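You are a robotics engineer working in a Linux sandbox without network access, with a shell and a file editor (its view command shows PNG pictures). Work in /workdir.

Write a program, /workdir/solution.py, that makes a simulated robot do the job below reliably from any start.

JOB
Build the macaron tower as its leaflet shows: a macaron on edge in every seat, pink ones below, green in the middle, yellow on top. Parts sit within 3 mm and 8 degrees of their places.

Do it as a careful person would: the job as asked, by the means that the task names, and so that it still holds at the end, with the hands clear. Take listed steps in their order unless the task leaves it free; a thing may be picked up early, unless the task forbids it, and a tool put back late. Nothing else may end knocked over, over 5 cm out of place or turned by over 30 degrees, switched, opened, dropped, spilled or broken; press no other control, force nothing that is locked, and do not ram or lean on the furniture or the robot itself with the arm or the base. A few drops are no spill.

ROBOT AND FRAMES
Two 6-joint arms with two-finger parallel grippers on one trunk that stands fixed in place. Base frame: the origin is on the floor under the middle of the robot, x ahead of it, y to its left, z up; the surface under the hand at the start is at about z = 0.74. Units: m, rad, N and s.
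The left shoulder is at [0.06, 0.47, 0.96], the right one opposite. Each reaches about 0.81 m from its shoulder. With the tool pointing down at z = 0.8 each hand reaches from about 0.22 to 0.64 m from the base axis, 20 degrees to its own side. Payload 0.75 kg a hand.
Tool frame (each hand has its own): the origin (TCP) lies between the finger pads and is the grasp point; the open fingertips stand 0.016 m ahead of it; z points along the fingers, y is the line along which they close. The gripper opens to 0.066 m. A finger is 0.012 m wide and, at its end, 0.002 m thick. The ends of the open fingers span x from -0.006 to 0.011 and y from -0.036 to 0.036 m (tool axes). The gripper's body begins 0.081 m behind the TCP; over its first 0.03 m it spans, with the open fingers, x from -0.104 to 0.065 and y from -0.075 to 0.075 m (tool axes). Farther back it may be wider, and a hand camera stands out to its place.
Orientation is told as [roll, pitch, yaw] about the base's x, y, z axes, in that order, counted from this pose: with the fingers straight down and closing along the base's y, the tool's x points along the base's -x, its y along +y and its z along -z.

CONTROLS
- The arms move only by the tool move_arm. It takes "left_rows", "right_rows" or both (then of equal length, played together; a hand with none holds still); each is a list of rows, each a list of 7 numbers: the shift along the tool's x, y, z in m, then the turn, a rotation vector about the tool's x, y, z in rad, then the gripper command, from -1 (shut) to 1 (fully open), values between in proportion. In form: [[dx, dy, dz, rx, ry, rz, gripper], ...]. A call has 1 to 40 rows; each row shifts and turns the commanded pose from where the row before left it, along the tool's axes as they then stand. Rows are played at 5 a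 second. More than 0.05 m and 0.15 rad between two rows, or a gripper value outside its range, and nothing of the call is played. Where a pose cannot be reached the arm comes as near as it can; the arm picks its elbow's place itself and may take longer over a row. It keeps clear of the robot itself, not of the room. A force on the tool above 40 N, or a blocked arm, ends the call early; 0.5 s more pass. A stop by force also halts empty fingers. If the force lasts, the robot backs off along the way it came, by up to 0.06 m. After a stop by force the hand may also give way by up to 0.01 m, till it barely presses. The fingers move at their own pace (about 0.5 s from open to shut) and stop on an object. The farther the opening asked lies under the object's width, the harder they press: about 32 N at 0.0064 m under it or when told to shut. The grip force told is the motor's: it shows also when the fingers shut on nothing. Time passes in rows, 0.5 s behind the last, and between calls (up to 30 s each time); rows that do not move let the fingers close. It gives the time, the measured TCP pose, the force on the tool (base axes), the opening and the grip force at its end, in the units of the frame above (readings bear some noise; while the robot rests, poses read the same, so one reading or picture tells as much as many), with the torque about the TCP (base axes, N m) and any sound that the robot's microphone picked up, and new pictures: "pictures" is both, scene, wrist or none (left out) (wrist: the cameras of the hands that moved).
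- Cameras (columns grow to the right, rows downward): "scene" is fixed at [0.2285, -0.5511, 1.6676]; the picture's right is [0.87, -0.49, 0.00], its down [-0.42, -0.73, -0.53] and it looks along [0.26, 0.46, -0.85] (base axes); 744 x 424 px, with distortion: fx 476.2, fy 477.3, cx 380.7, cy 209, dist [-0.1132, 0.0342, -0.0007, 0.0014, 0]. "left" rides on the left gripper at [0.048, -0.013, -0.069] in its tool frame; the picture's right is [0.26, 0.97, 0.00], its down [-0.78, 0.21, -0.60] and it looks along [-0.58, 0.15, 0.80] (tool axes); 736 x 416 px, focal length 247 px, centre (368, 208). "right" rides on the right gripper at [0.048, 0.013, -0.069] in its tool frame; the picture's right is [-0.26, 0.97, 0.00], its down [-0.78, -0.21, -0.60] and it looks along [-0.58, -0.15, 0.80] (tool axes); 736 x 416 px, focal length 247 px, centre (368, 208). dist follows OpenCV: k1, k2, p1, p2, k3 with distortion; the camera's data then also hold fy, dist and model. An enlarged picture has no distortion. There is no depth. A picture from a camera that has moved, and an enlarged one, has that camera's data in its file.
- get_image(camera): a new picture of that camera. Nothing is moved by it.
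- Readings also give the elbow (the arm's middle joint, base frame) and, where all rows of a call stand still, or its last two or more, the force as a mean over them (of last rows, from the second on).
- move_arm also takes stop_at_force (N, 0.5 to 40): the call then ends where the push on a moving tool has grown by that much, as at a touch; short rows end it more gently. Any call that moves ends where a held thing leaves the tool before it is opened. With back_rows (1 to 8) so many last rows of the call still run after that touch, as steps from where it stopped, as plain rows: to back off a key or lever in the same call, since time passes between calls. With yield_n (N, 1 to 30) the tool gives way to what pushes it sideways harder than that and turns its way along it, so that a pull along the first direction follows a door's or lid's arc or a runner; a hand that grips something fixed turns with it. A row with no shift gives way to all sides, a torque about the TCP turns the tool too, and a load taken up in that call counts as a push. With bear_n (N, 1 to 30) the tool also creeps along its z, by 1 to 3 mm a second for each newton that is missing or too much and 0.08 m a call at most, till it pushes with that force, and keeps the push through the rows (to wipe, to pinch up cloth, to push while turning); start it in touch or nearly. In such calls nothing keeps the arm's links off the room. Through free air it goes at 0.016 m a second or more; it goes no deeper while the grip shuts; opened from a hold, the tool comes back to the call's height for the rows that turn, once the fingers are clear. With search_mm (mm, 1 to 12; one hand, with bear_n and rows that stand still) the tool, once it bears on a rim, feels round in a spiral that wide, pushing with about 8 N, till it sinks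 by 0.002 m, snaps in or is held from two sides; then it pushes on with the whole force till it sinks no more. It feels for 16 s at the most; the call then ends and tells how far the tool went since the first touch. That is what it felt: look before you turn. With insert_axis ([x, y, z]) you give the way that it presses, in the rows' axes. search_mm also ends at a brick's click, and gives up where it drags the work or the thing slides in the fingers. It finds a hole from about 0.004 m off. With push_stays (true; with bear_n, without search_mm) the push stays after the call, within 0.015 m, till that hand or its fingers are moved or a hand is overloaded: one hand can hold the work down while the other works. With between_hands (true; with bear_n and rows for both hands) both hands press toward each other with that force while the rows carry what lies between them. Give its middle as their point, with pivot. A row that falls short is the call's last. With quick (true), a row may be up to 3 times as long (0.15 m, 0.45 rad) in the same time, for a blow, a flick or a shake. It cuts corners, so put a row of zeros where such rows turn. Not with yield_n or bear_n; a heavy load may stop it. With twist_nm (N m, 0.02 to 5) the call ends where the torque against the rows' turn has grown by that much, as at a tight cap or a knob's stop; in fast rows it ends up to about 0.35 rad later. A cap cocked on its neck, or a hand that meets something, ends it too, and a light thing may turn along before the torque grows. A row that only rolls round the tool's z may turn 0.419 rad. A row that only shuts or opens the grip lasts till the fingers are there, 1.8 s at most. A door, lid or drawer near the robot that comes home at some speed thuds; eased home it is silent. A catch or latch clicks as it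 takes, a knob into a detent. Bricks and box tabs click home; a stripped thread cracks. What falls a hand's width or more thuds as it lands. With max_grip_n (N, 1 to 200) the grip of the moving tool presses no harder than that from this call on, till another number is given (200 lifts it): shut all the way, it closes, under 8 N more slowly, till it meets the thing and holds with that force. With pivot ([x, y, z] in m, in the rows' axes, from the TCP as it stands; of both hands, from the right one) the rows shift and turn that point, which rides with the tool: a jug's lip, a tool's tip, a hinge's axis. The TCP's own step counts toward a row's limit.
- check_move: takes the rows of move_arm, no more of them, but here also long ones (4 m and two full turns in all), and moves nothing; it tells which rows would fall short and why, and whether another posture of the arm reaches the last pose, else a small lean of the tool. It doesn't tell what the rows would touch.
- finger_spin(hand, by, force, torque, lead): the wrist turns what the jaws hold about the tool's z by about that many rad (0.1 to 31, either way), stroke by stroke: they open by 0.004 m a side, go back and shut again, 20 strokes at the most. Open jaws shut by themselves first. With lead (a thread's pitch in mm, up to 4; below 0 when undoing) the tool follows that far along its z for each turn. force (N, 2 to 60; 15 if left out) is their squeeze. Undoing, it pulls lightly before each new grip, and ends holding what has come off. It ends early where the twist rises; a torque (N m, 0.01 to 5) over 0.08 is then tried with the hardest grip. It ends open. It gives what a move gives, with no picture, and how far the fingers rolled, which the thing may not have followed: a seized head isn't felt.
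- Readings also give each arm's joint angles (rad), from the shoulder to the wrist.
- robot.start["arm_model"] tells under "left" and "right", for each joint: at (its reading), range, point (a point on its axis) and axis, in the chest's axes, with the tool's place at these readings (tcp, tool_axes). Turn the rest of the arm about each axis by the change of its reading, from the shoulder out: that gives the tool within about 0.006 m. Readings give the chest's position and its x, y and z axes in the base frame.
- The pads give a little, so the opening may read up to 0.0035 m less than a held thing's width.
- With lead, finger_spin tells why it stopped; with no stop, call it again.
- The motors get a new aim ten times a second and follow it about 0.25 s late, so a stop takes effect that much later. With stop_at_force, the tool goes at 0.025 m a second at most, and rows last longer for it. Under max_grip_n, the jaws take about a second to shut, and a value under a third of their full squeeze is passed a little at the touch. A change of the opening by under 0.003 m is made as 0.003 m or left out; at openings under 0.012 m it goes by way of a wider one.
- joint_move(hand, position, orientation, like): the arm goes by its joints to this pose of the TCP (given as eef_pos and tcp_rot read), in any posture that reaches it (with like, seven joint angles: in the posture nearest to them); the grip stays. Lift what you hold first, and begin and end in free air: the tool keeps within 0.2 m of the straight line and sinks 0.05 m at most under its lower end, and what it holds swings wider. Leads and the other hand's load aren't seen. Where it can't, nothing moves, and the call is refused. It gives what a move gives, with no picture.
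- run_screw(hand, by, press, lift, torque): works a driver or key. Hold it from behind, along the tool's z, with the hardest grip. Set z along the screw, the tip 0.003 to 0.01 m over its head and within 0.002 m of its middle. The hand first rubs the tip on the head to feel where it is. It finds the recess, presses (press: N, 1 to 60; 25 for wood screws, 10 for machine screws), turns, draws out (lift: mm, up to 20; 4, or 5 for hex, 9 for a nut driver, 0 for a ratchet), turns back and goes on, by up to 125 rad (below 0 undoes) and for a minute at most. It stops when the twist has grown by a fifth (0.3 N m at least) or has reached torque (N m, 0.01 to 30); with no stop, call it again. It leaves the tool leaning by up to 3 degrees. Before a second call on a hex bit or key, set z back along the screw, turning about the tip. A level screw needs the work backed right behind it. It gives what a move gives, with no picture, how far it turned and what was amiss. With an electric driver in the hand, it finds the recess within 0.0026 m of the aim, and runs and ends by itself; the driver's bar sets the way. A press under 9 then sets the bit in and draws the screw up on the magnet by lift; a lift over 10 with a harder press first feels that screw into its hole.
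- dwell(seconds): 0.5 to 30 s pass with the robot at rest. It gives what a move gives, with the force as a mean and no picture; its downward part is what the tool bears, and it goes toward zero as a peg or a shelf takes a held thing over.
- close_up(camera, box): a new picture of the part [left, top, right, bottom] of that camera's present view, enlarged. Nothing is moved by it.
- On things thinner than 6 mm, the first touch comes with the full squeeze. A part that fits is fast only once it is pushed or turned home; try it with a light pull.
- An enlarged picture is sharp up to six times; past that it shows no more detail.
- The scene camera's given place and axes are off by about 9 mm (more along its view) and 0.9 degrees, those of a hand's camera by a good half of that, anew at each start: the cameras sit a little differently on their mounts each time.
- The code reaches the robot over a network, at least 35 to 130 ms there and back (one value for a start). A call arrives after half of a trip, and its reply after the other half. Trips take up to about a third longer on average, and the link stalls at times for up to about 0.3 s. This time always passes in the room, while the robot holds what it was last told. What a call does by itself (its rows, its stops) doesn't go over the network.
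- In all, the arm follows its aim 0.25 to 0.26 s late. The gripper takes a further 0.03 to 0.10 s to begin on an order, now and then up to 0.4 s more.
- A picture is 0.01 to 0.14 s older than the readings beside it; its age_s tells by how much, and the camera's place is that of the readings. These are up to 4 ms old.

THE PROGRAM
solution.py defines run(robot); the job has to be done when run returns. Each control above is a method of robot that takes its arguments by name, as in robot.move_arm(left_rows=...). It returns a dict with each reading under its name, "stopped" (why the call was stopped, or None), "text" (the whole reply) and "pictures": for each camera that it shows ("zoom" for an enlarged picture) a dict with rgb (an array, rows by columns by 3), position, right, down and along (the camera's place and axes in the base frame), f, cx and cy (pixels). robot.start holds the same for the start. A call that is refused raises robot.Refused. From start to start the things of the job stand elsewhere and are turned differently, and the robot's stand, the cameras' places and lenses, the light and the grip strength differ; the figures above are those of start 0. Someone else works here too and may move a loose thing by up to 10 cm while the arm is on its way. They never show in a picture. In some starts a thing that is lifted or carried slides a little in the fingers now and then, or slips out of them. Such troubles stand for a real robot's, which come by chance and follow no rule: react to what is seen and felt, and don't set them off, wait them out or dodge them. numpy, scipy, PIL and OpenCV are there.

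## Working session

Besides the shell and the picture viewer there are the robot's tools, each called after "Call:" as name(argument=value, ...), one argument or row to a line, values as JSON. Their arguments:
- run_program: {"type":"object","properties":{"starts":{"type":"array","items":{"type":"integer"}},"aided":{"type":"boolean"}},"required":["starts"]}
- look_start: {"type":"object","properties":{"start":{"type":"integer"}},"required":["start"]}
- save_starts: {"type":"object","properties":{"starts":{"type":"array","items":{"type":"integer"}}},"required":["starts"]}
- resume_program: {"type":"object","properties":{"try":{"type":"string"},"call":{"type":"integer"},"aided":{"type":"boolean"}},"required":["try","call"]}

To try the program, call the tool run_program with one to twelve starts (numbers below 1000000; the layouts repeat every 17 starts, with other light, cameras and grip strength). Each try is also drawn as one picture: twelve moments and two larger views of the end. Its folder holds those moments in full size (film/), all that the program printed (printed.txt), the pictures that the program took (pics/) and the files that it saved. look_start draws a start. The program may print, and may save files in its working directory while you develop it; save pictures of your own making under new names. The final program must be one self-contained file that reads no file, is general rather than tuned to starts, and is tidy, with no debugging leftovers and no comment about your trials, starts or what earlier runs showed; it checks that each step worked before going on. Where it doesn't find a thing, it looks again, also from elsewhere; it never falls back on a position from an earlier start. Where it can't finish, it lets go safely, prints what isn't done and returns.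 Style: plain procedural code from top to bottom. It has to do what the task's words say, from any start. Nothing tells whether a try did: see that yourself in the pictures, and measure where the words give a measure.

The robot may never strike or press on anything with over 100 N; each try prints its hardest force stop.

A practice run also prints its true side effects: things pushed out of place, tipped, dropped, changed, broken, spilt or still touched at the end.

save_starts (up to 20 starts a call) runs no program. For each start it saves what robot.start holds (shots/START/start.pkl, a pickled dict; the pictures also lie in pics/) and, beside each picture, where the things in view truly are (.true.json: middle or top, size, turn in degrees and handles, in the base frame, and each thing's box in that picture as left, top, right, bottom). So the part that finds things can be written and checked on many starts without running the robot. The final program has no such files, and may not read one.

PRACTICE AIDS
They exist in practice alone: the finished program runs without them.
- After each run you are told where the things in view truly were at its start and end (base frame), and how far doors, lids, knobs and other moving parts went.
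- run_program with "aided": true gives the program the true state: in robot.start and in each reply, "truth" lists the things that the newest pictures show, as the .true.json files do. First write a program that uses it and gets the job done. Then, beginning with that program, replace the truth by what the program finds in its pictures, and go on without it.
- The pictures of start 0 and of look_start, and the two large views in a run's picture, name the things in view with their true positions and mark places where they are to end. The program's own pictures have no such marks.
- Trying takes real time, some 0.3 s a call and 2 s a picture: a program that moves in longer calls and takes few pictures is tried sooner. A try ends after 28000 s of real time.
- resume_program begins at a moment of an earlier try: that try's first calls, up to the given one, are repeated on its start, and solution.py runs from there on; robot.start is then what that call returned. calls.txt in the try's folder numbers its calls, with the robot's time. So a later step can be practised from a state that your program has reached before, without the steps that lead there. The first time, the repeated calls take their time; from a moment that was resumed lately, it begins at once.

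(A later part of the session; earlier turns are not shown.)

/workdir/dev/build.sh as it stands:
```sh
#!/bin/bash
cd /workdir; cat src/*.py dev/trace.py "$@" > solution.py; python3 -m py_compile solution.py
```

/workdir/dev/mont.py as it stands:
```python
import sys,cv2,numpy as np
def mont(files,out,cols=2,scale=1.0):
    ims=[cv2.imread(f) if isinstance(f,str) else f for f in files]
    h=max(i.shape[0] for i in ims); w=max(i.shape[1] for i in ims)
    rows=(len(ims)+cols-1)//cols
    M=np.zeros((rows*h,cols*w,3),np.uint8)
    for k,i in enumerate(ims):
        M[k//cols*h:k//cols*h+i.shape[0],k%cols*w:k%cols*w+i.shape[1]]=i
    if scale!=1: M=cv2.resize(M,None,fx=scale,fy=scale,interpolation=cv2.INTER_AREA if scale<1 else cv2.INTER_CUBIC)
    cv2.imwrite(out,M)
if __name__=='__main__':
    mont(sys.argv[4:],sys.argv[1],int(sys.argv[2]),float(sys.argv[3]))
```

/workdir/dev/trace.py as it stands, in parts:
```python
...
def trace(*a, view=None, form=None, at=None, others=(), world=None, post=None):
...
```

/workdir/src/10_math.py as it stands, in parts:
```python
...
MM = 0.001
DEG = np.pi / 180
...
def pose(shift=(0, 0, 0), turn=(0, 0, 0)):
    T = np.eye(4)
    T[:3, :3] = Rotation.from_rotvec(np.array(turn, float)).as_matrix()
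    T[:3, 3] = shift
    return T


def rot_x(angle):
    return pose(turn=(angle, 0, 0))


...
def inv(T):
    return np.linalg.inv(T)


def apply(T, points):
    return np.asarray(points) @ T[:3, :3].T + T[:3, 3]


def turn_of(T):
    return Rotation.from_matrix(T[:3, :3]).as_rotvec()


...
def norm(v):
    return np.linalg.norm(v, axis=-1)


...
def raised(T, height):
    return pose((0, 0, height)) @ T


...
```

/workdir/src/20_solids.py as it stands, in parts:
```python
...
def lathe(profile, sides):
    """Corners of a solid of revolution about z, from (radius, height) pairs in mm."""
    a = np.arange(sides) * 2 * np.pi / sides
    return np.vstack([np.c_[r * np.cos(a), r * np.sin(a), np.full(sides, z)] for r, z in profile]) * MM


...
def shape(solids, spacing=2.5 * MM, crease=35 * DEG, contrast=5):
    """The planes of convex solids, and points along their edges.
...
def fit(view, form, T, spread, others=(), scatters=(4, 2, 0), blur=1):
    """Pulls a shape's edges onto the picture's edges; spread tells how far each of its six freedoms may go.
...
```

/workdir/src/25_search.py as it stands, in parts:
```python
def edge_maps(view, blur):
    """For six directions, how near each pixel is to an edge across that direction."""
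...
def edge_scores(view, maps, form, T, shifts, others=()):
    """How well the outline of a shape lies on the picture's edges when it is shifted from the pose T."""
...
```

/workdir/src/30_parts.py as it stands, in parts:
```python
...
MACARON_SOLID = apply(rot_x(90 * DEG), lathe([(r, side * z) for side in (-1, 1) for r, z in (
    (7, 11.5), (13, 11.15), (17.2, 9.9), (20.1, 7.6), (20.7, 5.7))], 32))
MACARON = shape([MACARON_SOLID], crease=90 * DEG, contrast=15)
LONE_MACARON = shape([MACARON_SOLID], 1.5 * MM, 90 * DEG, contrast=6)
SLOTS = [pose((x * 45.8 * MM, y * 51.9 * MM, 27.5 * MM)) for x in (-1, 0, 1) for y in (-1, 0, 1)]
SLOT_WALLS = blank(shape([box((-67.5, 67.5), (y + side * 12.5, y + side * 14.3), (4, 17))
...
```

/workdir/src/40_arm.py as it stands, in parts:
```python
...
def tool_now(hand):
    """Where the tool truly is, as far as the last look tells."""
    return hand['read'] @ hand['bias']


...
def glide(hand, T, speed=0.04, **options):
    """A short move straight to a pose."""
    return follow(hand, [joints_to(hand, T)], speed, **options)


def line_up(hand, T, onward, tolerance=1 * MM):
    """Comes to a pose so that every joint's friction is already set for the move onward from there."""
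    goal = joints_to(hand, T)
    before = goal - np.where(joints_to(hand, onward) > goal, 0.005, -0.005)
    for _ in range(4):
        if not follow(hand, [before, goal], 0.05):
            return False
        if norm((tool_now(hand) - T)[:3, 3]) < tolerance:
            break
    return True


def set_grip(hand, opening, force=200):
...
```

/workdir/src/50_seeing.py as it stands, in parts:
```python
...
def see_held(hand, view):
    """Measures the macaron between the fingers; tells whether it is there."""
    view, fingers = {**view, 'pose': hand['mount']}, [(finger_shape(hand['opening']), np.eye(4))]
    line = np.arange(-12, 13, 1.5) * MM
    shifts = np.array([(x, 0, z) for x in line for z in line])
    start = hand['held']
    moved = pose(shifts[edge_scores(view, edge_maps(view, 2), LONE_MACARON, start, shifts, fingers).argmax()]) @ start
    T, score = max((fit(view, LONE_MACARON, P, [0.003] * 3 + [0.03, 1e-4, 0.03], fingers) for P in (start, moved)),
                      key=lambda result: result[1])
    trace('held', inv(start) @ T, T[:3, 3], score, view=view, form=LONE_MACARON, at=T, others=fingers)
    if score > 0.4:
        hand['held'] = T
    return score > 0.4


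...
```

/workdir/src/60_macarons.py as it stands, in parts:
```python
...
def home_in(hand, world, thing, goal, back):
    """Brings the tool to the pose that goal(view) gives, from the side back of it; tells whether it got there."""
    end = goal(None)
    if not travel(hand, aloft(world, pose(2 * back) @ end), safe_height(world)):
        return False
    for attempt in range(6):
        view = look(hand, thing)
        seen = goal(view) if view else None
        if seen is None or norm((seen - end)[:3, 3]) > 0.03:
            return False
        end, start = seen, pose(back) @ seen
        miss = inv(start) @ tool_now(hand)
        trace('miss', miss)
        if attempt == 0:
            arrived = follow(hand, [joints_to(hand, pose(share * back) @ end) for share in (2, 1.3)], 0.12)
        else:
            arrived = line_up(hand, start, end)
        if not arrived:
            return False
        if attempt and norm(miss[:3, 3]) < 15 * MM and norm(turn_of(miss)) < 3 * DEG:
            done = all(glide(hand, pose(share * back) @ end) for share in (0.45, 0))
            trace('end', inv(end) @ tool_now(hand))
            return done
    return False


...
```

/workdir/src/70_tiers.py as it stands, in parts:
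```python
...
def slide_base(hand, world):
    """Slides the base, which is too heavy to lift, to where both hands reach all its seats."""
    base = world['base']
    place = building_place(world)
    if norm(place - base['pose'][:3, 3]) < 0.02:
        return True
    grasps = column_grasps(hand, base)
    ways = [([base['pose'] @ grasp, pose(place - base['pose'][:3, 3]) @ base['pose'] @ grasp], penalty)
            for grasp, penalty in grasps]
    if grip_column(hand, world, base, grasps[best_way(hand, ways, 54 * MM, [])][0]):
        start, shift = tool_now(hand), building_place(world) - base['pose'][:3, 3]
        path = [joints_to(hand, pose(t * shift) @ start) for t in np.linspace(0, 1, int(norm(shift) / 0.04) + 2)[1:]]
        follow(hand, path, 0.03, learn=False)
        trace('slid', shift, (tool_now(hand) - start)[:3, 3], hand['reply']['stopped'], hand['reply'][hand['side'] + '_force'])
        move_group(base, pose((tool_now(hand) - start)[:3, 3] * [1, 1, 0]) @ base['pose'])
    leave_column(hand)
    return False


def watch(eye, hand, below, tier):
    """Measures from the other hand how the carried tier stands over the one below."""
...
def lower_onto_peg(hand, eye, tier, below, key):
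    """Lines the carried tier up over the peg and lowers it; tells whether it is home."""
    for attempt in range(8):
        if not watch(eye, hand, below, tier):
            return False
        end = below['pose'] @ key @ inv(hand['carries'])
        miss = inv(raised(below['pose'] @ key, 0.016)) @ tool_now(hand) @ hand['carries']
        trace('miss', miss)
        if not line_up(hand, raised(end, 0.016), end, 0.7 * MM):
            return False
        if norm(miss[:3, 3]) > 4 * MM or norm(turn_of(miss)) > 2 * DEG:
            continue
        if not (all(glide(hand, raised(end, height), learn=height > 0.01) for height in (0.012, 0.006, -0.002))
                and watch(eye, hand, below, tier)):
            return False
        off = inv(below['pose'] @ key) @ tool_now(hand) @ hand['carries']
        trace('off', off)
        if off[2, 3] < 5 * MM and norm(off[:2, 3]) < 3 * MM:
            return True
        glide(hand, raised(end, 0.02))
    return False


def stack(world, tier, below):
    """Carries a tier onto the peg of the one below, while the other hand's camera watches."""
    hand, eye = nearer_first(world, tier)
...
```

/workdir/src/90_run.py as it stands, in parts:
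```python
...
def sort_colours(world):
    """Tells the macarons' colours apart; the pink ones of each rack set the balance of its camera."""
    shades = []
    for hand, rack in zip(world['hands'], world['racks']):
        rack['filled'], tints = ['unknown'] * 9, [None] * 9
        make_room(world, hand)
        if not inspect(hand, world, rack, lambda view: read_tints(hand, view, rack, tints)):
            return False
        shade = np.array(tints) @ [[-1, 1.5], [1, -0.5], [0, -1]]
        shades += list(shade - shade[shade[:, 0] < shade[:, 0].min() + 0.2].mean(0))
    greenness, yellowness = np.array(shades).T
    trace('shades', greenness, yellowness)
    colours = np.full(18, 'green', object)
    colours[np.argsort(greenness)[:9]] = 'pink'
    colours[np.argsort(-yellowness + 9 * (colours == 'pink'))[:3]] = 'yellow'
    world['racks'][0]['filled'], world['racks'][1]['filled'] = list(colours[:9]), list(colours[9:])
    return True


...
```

```bash
cd /workdir && ls runs/021_start0 | grep -v pkl | head -30; ls runs/021_start0/film | head -20; cat dev/t_mac2.py; cat dev/show.py dev/stats.py dev/common.py dev/ck.py; sed -n 1,80p runs/021_start0/log.txt
```

```text
calls.txt
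film
film.png
log.txt
pics
printed.txt
solution.py
00_0s.png
01_40s.png
02_95s.png
03_148s.png
04_207s.png
05_292s.png
06_447s.png
07_612s.png
08_800s.png
09_936s.png
10_1096s.png
11_1202s.png
from show import *
from multiprocessing import Pool
H=pickle.load(open('/tmp/held.pkl','rb'))
S=[apply(rot_x(90*DEG),lathe([(r,s*y) for r,y in ((7,11.5),(13,11.2),(17.2,9.9),(20.3,7.7),(20.9,3.2))],32)) for s in(-1,1)]
TWO=shape(S+[apply(rot_x(90*DEG),lathe([(17,-3.2),(17,3.2)],32))],1.5*MM,60*DEG,6)
def chroma(view):
    c=cv2.GaussianBlur(view['rgb'].astype(np.float32),(0,0),0.5)+10
    return {**{k:view[k] for k in('pose','f','centre')},'rgb':np.log(c/c.mean(2,keepdims=True))*120}
def both(view):
    c=chroma(view); c['rgb']=np.dstack([c['rgb'],15*np.log(view['rgb'].astype(np.float32).mean(2)+15)]); return c
def one(h):
    start=inv((BY_RIM if h['col']=='yellow' else BY_FACES)['tool']); out=[]
    for F in (LONE_MACARON,TWO):
        for v in (h['view'],chroma(h['view']),both(h['view'])):
            T,s=fit(v,F,start,[0.004]*3+[0.1,1e-4,0.1],h['others'],(10,6,3,0)); out.append(np.r_[T[:3,3]*1e3,turn_of(inv(start)@T)/DEG,s])
    return out
if __name__=='__main__':
    R=np.array(Pool(2).map(one,H)); ok=np.array([h['true'] is not None for h in H]); tr=np.array([h['true'] for h in H if h['true'] is not None])*1e3
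    col=np.array([h['col'] for h in H])
    for k in range(6):
        E=R[ok,k,:3]-tr
        print(k,' | '.join('%s %s %s'%(c,np.median(E[col[ok]==c],0).round(1),np.percentile(norm(E[col[ok]==c]),[50,90,100]).round(1)) for c in('pink','green')))
        D=R[1:,k]-R[:-1,k]; same=np.array([H[i+1]['n']-H[i]['n']==2 and H[i+1]['run']==H[i]['run'] for i in range(len(H)-1)])
        print('    repeat shift',np.percentile(norm(D[same,:3]),[50,90,100]).round(1),'turn',np.percentile(norm(D[same,3:6]),[50,90,100]).round(1),'score',np.percentile(R[:,k,6],[0,5,50]).round(2),'first',R[0,k].round(1))
    pickle.dump(R,open('/tmp/R.pkl','wb'))
from common import *
def loadv(run,n):
    import zlib; b=open(glob.glob(f'/workdir/runs/{run}*/v{int(n):03d}.pkl')[0],'rb').read(); d=pickle.loads(zlib.decompress(b) if b[0]==0x78 else b); d['view']['rgb']=cv2.imdecode(d['jpg'],1); return d
if __name__=='__main__':
    ims=[]; k=float(os.environ.get('K',1)); cols=int(os.environ.get('C',2))
    for n in sys.argv[2:]:
        d=loadv(sys.argv[1],n); v=d['view']; v['rgb']=(255*(v['rgb']/255.)**0.75).astype(np.uint8)
        im=draw(v,[(d['form'],d['at'])] if not os.environ.get('RAW') else [],d['others'],k=k); im=cv2.resize(im,(int(736*k),int(416*k))) if im.shape[1]!=int(736*k) or im.shape[0]!=int(416*k) else im
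        cv2.putText(im,n,(5,20),0,0.7,(255,255,255),2); ims.append(im)
    while len(ims)%cols: ims.append(ims[0]*0)
    cv2.imwrite('/tmp/m.png',np.vstack([np.hstack(ims[i:i+cols]) for i in range(0,len(ims),cols)]))
import re,sys,glob,numpy as np
np.set_printoptions(precision=2,suppress=True,linewidth=200)
def P(l): 
    m=re.search(r'\[([-\d. ]+)\|([-\d. ]+)\]',l); return np.array((m[1]+m[2]).split(),float)
for d in sorted(sum((glob.glob(f'/workdir/runs/{r}*') for r in sys.argv[1:]),[])):
    L=open(d+'/log.txt').read().split('\n'); print('==',d.split('/')[-1])
    def low(key,n=3):
        v=sorted((float(l.split()[-2]),l.split()[-1]) for l in L if key in l and re.search(r' v\d+$',l)); return ' '.join('%.2f:%s'%x for x in v[:n])
    def big(key,f,n=3):
        v=sorted(((f(P(l)),l.split()[0]) for l in L if key in l),reverse=True); return ' '.join('%.1f@%s'%x for x in v[:n])
    print(' scores: rack',low(' look rack',2),'| base',low(' look base',2),'| mid',low(' look middle',2),'| top',low(' look top',2),'| watch',low(' watch ',1),'| held',low(' held ',2),'| seated',low(' seated ',2),'| scene',low(' scene ',1))
    n=np.linalg.norm
    print(' end xy',big(' end ',lambda p:n(p[:2])),'| end z',big(' end ',lambda p:abs(p[2])),'| held shift',big(' held ',lambda p:n(p[:3])),'| held turn',big(' held ',lambda p:n(p[3:])),'| seated',big(' seated ',lambda p:n(p[:3])),'turn',big(' seated ',lambda p:n(p[3:]),2))
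    w=sorted((float(l.split()[3]),l.split()[0]) for l in L if ' way ' in l)[::-1]; print(' way',w[:4],'| key',[l.split('key')[1] for l in L if ' key ' in l],'| calib',[l.split()[-1] for l in L if 'calibrate' in l], '| =====',sum('=====' in l for l in L))
import json,pickle,glob,sys,os,time
sys.path.insert(0,'/workdir/dev')
from mont import mont
def _load_src(upto=99):
    return ''.join(open(f).read() for f in sorted(glob.glob('/workdir/src/*.py')) if int(os.path.basename(f)[:2])<=upto)
def trace(*a,**k): pass
exec(compile(_load_src(),'src','exec'),globals())
np.set_printoptions(precision=3,suppress=True,linewidth=170)
def load(f):
    f=f[:-4] if f.endswith('.png') else f
    p={k:(np.array(v) if isinstance(v,list) else v) for k,v in json.load(open(f+'.json')).items()}
    p['rgb']=cv2.imread(f+'.png')[...,::-1].copy(); return p
def draw(view,things,others=(),k=1.0,img=None,col=(0,0,255)):
    im=cv2.resize(view['rgb'][...,::-1],None,fx=k,fy=k,interpolation=cv2.INTER_CUBIC) if img is None else img
    for i,(form,T) in enumerate(things):
        p=outline(view,form,T,[*others,*things[:i],*things[i+1:]])[:,:3]
        for u in (project(view,apply(T,p))[0]+0.5)*k-0.5: cv2.circle(im,(int(round(u[0])),int(round(u[1]))),1 if k>1.6 else 0,col,-1)
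    return im
def six(T): return np.r_[T[:3,3]*1e3,turn_of(T)/DEG]
from show import *
class U(pickle.Unpickler):
    def persistent_load(s, p):
        p = p.split()
        return None if p[0] == 'robot' else np.zeros((int(p[1]), int(p[2]), 3), np.uint8) if p[0] == 'img' else globals()[p[0]][p[1]]
def cks(run): return {int(f[-8:-4]):U(open(f,'rb')).load() for f in sorted(glob.glob(f'/workdir/runs/{run}*/ck*.pkl'))}
if __name__=='__main__':
  for side in (0,1):
    for run in sys.argv[1:]:
      for n,w in cks(run).items():
        h=w['hands'][side]; j=np.delete(h['reply'][h['side']+'_joint angles'],2)*np.where([1,0,0,1,0,1],-h['sign'],1)
        print(n,h['side'],(h['lag'].T*1e3).round().astype(int).tolist(),'bias',six(h['bias']).round(1),'q-j',((h['q']-j)*1e3).round(1))
   0    0s calibrate left [3.1 -0.8 -2.9 | 0.4 0.0 0.4] 0.7944 
   0    0s calibrate right [-0.2 -3.1 -4.4 | 0.3 0.1 -0.0] 0.787 
   0    0s ##### finding the parts 
   8   14s scene rack [521.8 167.9 766.0 | -0.1 -0.3 28.3] 0.7723 0.6638 v001
   9   14s scene rack [493.4 -358.8 768.5 | -0.0 -0.1 36.6] 0.823 0.7794 v002
  10   14s scene base [639.2 -95.0 764.7 | 0.0 -0.3 13.0] 0.6946 0.6642 v003
  11   14s scene middle tier [745.9 193.4 766.1 | -0.1 -0.2 3.2] 0.7104 0.7407 v004
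  12   14s scene top tier [698.5 -308.5 765.2 | -0.0 -0.4 8.8] 0.7425 0.7827 v005
  14   68s ##### sorting the macarons 
  17   73s look rack [-14.9 15.2 1.7 | 1.8 0.7 1.7] 0.7555 v006
  21   87s look rack [-13.6 10.4 1.1 | 1.0 0.4 1.2] 0.7846 v007
  23   95s look rack [1.6 -0.7 2.1 | -0.0 -0.2 -0.0] 0.705 v008
  23   95s shades [-0.015  0.568  0.027  0.547 -0.02   0.32   0.506  0.003  0.005  0.296  0.013  0.547  0.003  0.544 -0.02   0.004  0.552  0.352] [ 0.055 -0.316 -0.054 -0.274  0.023  0.238 -0.199 -0.008 -0.015  0.341 -0.021 -0.343  0.014 -0.316 -0.006  0.013 -0.314  0.236] 
  23   95s ##### the base 
  26  107s look base [-16.0 0.7 -2.1 | -0.0 -0.8 0.2] 0.6989 v009
  26  107s way 0.6112 
  29  117s look base [-0.1 -0.1 -0.8 | -0.2 0.2 -0.7] 0.6987 v010
  29  117s miss [-17.9 -2.9 -61.9 | -0.5 0.1 -0.3] 
  31  120s look base [0.4 0.2 0.1 | -0.1 0.6 -0.2] 0.6824 v011
  31  120s miss [7.4 -1.3 -4.0 | 0.1 -0.1 -0.2] 
  37  129s end [-0.8 -0.2 -2.1 | 0.1 0.0 0.0] 
  38  131s grip 0.0283 
  39      MOVED tower base [0.624, -0.096, 0.78] 93.0 -> [0.473, -0.075, 0.78] 91.0 0
  40      MOVED tower base [0.473, -0.075, 0.78] 91.0 -> [0.365, -0.04, 0.78] 90.0 0
  40  145s slid [-0.292  0.067  0.   ] [-0.272  0.052 -0.009] None [9.9, 5.9, -1.1] 
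  41      MOVED tower base [0.365, -0.04, 0.78] 90.0 -> [0.359, -0.037, 0.78] 90.0 0
  47  156s look base [7.9 6.2 2.3 | 0.9 -0.0 -2.4] 0.7075 v012
  47  156s way 0.262 
  50  164s look base [1.1 -0.1 -0.1 | -0.1 0.2 0.0] 0.6915 v013
  50  164s miss [0.2 0.8 -65.1 | 0.3 -0.4 -0.6] 
  52  167s look base [-0.3 0.5 0.0 | -0.2 0.0 -0.0] 0.6994 v014
  52  167s miss [1.9 -2.2 -6.2 | -0.2 0.3 0.1] 
  57  175s end [-0.6 -1.0 -0.9 | 0.2 0.2 -0.0] 
  58  177s grip 0.0291 
  59      MOVED tower base [0.359, -0.037, 0.78] 90.0 -> [0.354, -0.016, 0.78] 91.0 0
  59  180s slid [-0.027  0.039  0.   ] [-0.005  0.023 -0.001] None [-2.0, -13.7, 3.4] 
  66  190s look base [-2.4 0.4 0.5 | 0.3 -0.0 1.5] 0.7065 v015
  66  190s way 0.2624 
  69  198s look base [0.2 0.2 -0.6 | -0.1 0.0 -0.1] 0.6951 v016
  69  198s miss [3.4 -0.3 -70.6 | 0.2 -0.7 -0.0] 
  71  201s look base [0.2 0.4 0.2 | -0.2 0.0 -0.1] 0.7009 v017
  71  201s miss [1.8 -0.5 -8.9 | 0.0 -0.6 -0.0] 
  77  210s end [-0.7 -0.2 -0.6 | 0.1 -0.1 -0.1] 
  78  212s grip 0.0293 
  79  214s slid [-0.02   0.016  0.   ] [ 0.  0. -0.] None [-1.9, -15.9, 2.8] 
  86  224s look base [-0.8 -0.5 0.2 | 0.2 -0.1 0.1] 0.7061 v018
  87  224s key base [0.326 0.304 0.761] v019
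  87  224s ##### the pink macarons 
  87  224s ===== pink left 0 8 
  88  232s way 0.271 
  91  239s look rack [-3.2 4.3 -2.7 | 1.4 2.5 0.0] 0.7713 v020
  91  239s miss [-1.6 -3.8 -78.3 | -0.3 2.2 -0.5] 
  93  241s look rack [0.1 0.7 -0.3 | 0.0 0.1 0.1] 0.6561 v021
  93  241s miss [2.4 1.7 -5.3 | -0.2 0.1 0.4] 
  99  250s end [0.8 3.5 -4.9 | -1.0 0.2 0.1] 
 100  252s grip 0.0238 
 102  255s way 0.3827 
 104  261s look base [14.3 -0.0 -1.6 | 1.4 -2.5 -1.3] 0.7386 v022
 104  261s held [12.0 -0.2 -15.5 | 1.6 -0.0 0.3] [-0.008 -0.     0.033] 0.5941 v023
 104  261s miss [-9.9 -2.6 -57.2 | 0.9 -1.7 -1.5] 
 106  264s look base [0.4 -0.5 0.1 | -0.0 -0.2 0.1] 0.7324 v024
 106  264s held [0.1 0.1 -0.4 | 0.1 -0.0 0.5] [-0.008 -0.     0.033] 0.616 v025
 106  264s miss [0.2 0.9 -7.9 | 0.1 -0.0 -0.9] 
 110  270s end [0.8 -1.0 -0.7 | -0.1 0.1 0.2] 
 114  274s look base [-0.2 0.2 0.1 | -0.0 0.0 -0.0] 0.7316 v026
 114  274s seated base 8 [-0.8 -0.2 1.3 | -2.2 -0.0 -0.5] 0.8375 v027
 114  274s ===== pink left 2 0 
 114  274s way 0.2657 
 117  280s look rack [-2.9 0.9 0.5 | 0.7 0.3 1.6] 0.7886 v028
 117  280s miss [-4.0 0.0 -82.0 | 0.5 -0.7 1.7] 
 119  283s look rack [0.1 0.4 0.3 | -0.4 -0.1 0.1] 0.7174 v029
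 119  283s miss [0.2 -1.6 -8.3 | -0.4 0.1 0.3] 
 122  287s end [-0.6 -0.8 -1.0 | 0.4 -0.0 -0.2] 
 123  289s grip 0.0226 
 125  292s way 0.3616 
 127  298s look base [4.9 5.9 -3.4 | 2.8 -1.3 -1.4] 0.7263 v030
 127  298s held [-1.1 0.2 -1.8 | 0.3 0.0 -0.1] [0.005 0.    0.019] 0.7039 v031
 127  298s miss [-0.8 -8.6 -70.4 | -2.7 1.6 -2.2] 
 129  302s look base [0.0 -0.1 -0.0 | -0.0 -0.1 -0.0] 0.7411 v032
 129  302s held [-0.1 0.0 -0.0 | 0.4 -0.0 -0.1] [0.005 0.    0.019] 0.7037 v033
```

View /workdir/start0/pics/000_scene.png

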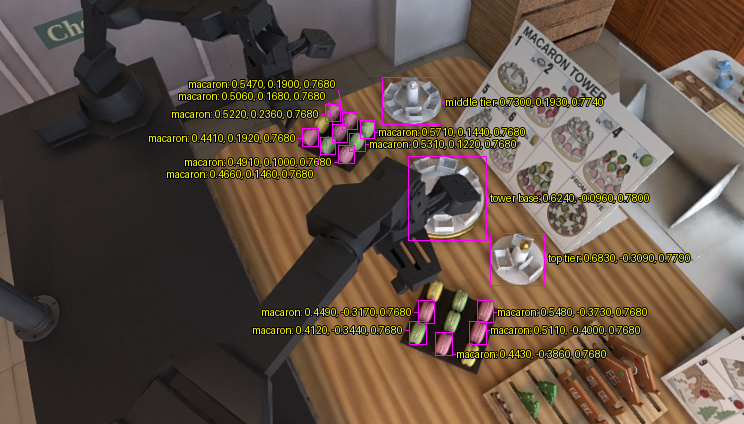

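```bash
cd /workdir && python3 - <<'EOF'
import re
def sub(f, a, b):
    s=open(f).read(); assert s.count(a)==1,(f,a,s.count(a)); open(f,'w').write(s.replace(a,b))
sub('src/30_parts.py', "LONE_MACARON = shape([MACARON_SOLID], 1.5 * MM, 90 * DEG, contrast=6)\n",
"""SHELL = ((7, 11.5), (13, 11.2), (17.2, 9.9), (20.3, 7.7), (20.9, 3.2))
LONE_MACARON = shape([apply(rot_x(90 * DEG), lathe(profile, 32))
                      for profile in (SHELL, [(r, -z) for r, z in SHELL], ((17, -3.2), (17, 3.2)))], 1.5 * MM, 60 * DEG, 6)
""")
sub('src/50_seeing.py', """    line = np.arange(-12, 13, 1.5) * MM
    shifts = np.array([(x, 0, z) for x in line for z in line])
    start = hand['held']
    moved = pose(shifts[edge_scores(view, edge_maps(view, 2), LONE_MACARON, start, shifts, fingers).argmax()]) @ start
    T, score = max((fit(view, LONE_MACARON, P, [0.003] * 3 + [0.03, 1e-4, 0.03], fingers) for P in (start, moved)),
                      key=lambda result: result[1])
""", """    start = hand['held']
    T, score = fit(view, LONE_MACARON, start, [0.004] * 3 + [0.1, 1e-4, 0.1], fingers, (10, 6, 3, 0))
""")
sub('src/90_run.py', "colours[np.argsort(-yellowness + 9 * (colours == 'pink'))[:3]] = 'yellow'", "colours[np.argsort(greenness - yellowness + 9 * (colours == 'pink'))[:3]] = 'yellow'")
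sub('src/70_tiers.py', "if norm(place - base['pose'][:3, 3]) < 0.02:", "if norm(place - base['pose'][:3, 3]) < 0.04:")
sub('src/70_tiers.py', """        miss = inv(raised(below['pose'] @ key, 0.016)) @ tool_now(hand) @ hand['carries']
        trace('miss', miss)
        if not line_up(hand, raised(end, 0.016), end, 0.7 * MM):
            return False
        if norm(miss[:3, 3]) > 4 * MM or norm(turn_of(miss)) > 2 * DEG:
            continue
        if not (all(glide(hand, raised(end, height), learn=height > 0.01) for height in (0.012, 0.006, -0.002))
                and watch(eye, hand, below, tier)):
            return False
        off = inv(below['pose'] @ key) @ tool_now(hand) @ hand['carries']
        trace('off', off)
        if off[2, 3] < 5 * MM and norm(off[:2, 3]) < 3 * MM:
            return True
        glide(hand, raised(end, 0.02))
    return False
""", """        miss = inv(raised(below['pose'] @ key, 0.016)) @ tool_now(hand) @ hand['carries']
        trace('miss', miss)
        if not line_up(hand, raised(end, 0.016), end, 0.7 * MM):
            return False
        if norm(miss[:3, 3]) > 4 * MM or norm(turn_of(miss)) > 2 * DEG:
            continue
        for heights, engaged in (((0.012, 0.006), 9.5 * MM), ((-0.002,), 5 * MM)):
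            if not (all(glide(hand, raised(end, height), learn=height > 0.01) for height in heights)
                    and watch(eye, hand, below, tier)):
                return False
            off = inv(below['pose'] @ key) @ tool_now(hand) @ hand['carries']
            trace('off', off)
            if off[2, 3] > engaged or norm(off[:2, 3]) > 3 * MM:
                break
        else:
            return True
        glide(hand, raised(end, 0.02))
    return False
""")
sub('src/40_arm.py', """        if norm((tool_now(hand) - T)[:3, 3]) < tolerance:
            break
    return True
""", """        if norm((tool_now(hand) - T)[:3, 3]) < tolerance:
            break
    trace('lined', inv(T) @ tool_now(hand))
    return True
""")
sub('src/60_macarons.py', """        if attempt and norm(miss[:3, 3]) < 15 * MM and norm(turn_of(miss)) < 3 * DEG:
""", """        steady = norm((tool_now(hand) - start)[:3, 3]) < (2 + attempt / 2) * MM
        if attempt and steady and norm(miss[:3, 3]) < 15 * MM and norm(turn_of(miss)) < 3 * DEG:
""")
EOF
sed -n 70,112p runs/021_start0/calls.txt | cut -c1-250; grep -n "miss\|off\|watch" runs/021_start2/log.txt | tail -60 | grep -B3 -A3 " off " | head -70
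```

```text
70 201.2 s move_arm
71 201.2 s get_image
72 203.8 s move_arm
73 205.2 s move_arm
74 206.6 s move_arm
75 207.9 s move_arm
76 209.1 s move_arm
77 210.3 s move_arm
78 212.3 s move_arm
79 214.1 s move_arm
80 215.1 s move_arm
81 216.9 s move_arm
82 218.3 s move_arm
83 219.5 s move_arm
84 220.9 s move_arm
85 223.5 s move_arm
86 223.6 s get_image
87 227.6 s close_up
88 231.7 s move_arm
89 233.3 s move_arm
90 238.7 s move_arm
91 238.8 s get_image
92 241.1 s move_arm
93 241.2 s get_image
94 243.2 s move_arm
95 244.8 s move_arm
96 246.2 s move_arm
97 247.5 s move_arm
98 248.7 s move_arm
99 249.9 s move_arm
100 252.1 s move_arm
101 253.3 s move_arm
102 254.7 s move_arm
103 260.9 s move_arm
104 261.0 s get_image
105 263.8 s move_arm
106 263.9 s get_image
107 266.4 s move_arm
108 267.8 s move_arm
109 268.9 s move_arm
110 270.3 s move_arm
111 272.1 s move_arm
112 273.2 s move_arm
225: 361  682s miss [1.3 1.7 -0.9 | 0.3 -0.0 0.4] 
227: 369  694s watch [-0.1 1.0 0.5 | 2.1 1.0 -0.4] 0.7416 v101
228: 369  694s off [0.2 -0.1 0.7 | 2.0 0.9 -0.4] 
230: 375  705s watch [-0.1 0.7 -0.0 | 0.2 -0.6 -0.4] 0.7666 v103
231: 375  705s off [-0.1 0.7 -0.0 | 0.2 -0.6 -0.4] 
236: 379  716s miss [4.9 -0.3 -131.2 | 3.0 2.4 1.0] 
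238: 381  719s miss [-4.6 0.2 -9.6 | -0.5 -0.1 -0.8] 
244: 392  740s miss [-12.5 -16.6 -71.9 | -7.1 -4.3 -0.1] 
--
360: 575 1068s watch [0.8 -0.8 -0.2 | 0.0 -0.0 -0.2] 0.7701 v161
361: 575 1068s miss [-1.4 -1.8 -2.1 | -0.2 0.4 -0.0] 
364: 583 1080s watch [-2.2 -3.9 0.0 | -6.0 5.0 -2.5] 0.7626 v163
365: 583 1080s off [-0.5 3.2 11.4 | -4.6 3.6 -2.5] 
368: 585 1084s watch [1.3 1.2 1.0 | -0.3 1.0 0.8] 0.7789 v165
369: 585 1084s miss [-3.5 -2.6 6.9 | -5.8 5.7 -1.4] 
372: 589 1091s watch [-2.1 -1.5 -1.6 | 0.2 0.6 -0.9] 0.7858 v167
373: 589 1091s miss [0.6 1.0 -1.7 | 0.4 0.8 -0.9] 
375: 597 1103s watch [0.4 -0.3 -1.3 | 0.1 0.4 0.0] 0.7496 v169
376: 597 1103s off [0.8 0.4 0.6 | 0.2 -0.1 0.4] 
378: 603 1114s watch [1.1 0.1 0.9 | -0.2 0.1 0.3] 0.8046 v171
379: 603 1114s off [0.4 0.5 0.9 | -0.2 0.1 0.3] 
384: 606 1125s miss [3.8 0.4 -202.5 | -2.3 5.5 3.8] 
386: 608 1128s miss [-0.1 -3.0 -4.1 | -1.4 -0.8 -2.1] 
392: 619 1147s miss [-32.9 -13.9 -82.4 | 1.0 1.0 -1.0] 
```

```bash
cd /workdir && dev/build.sh
```

```text
(no output)
```

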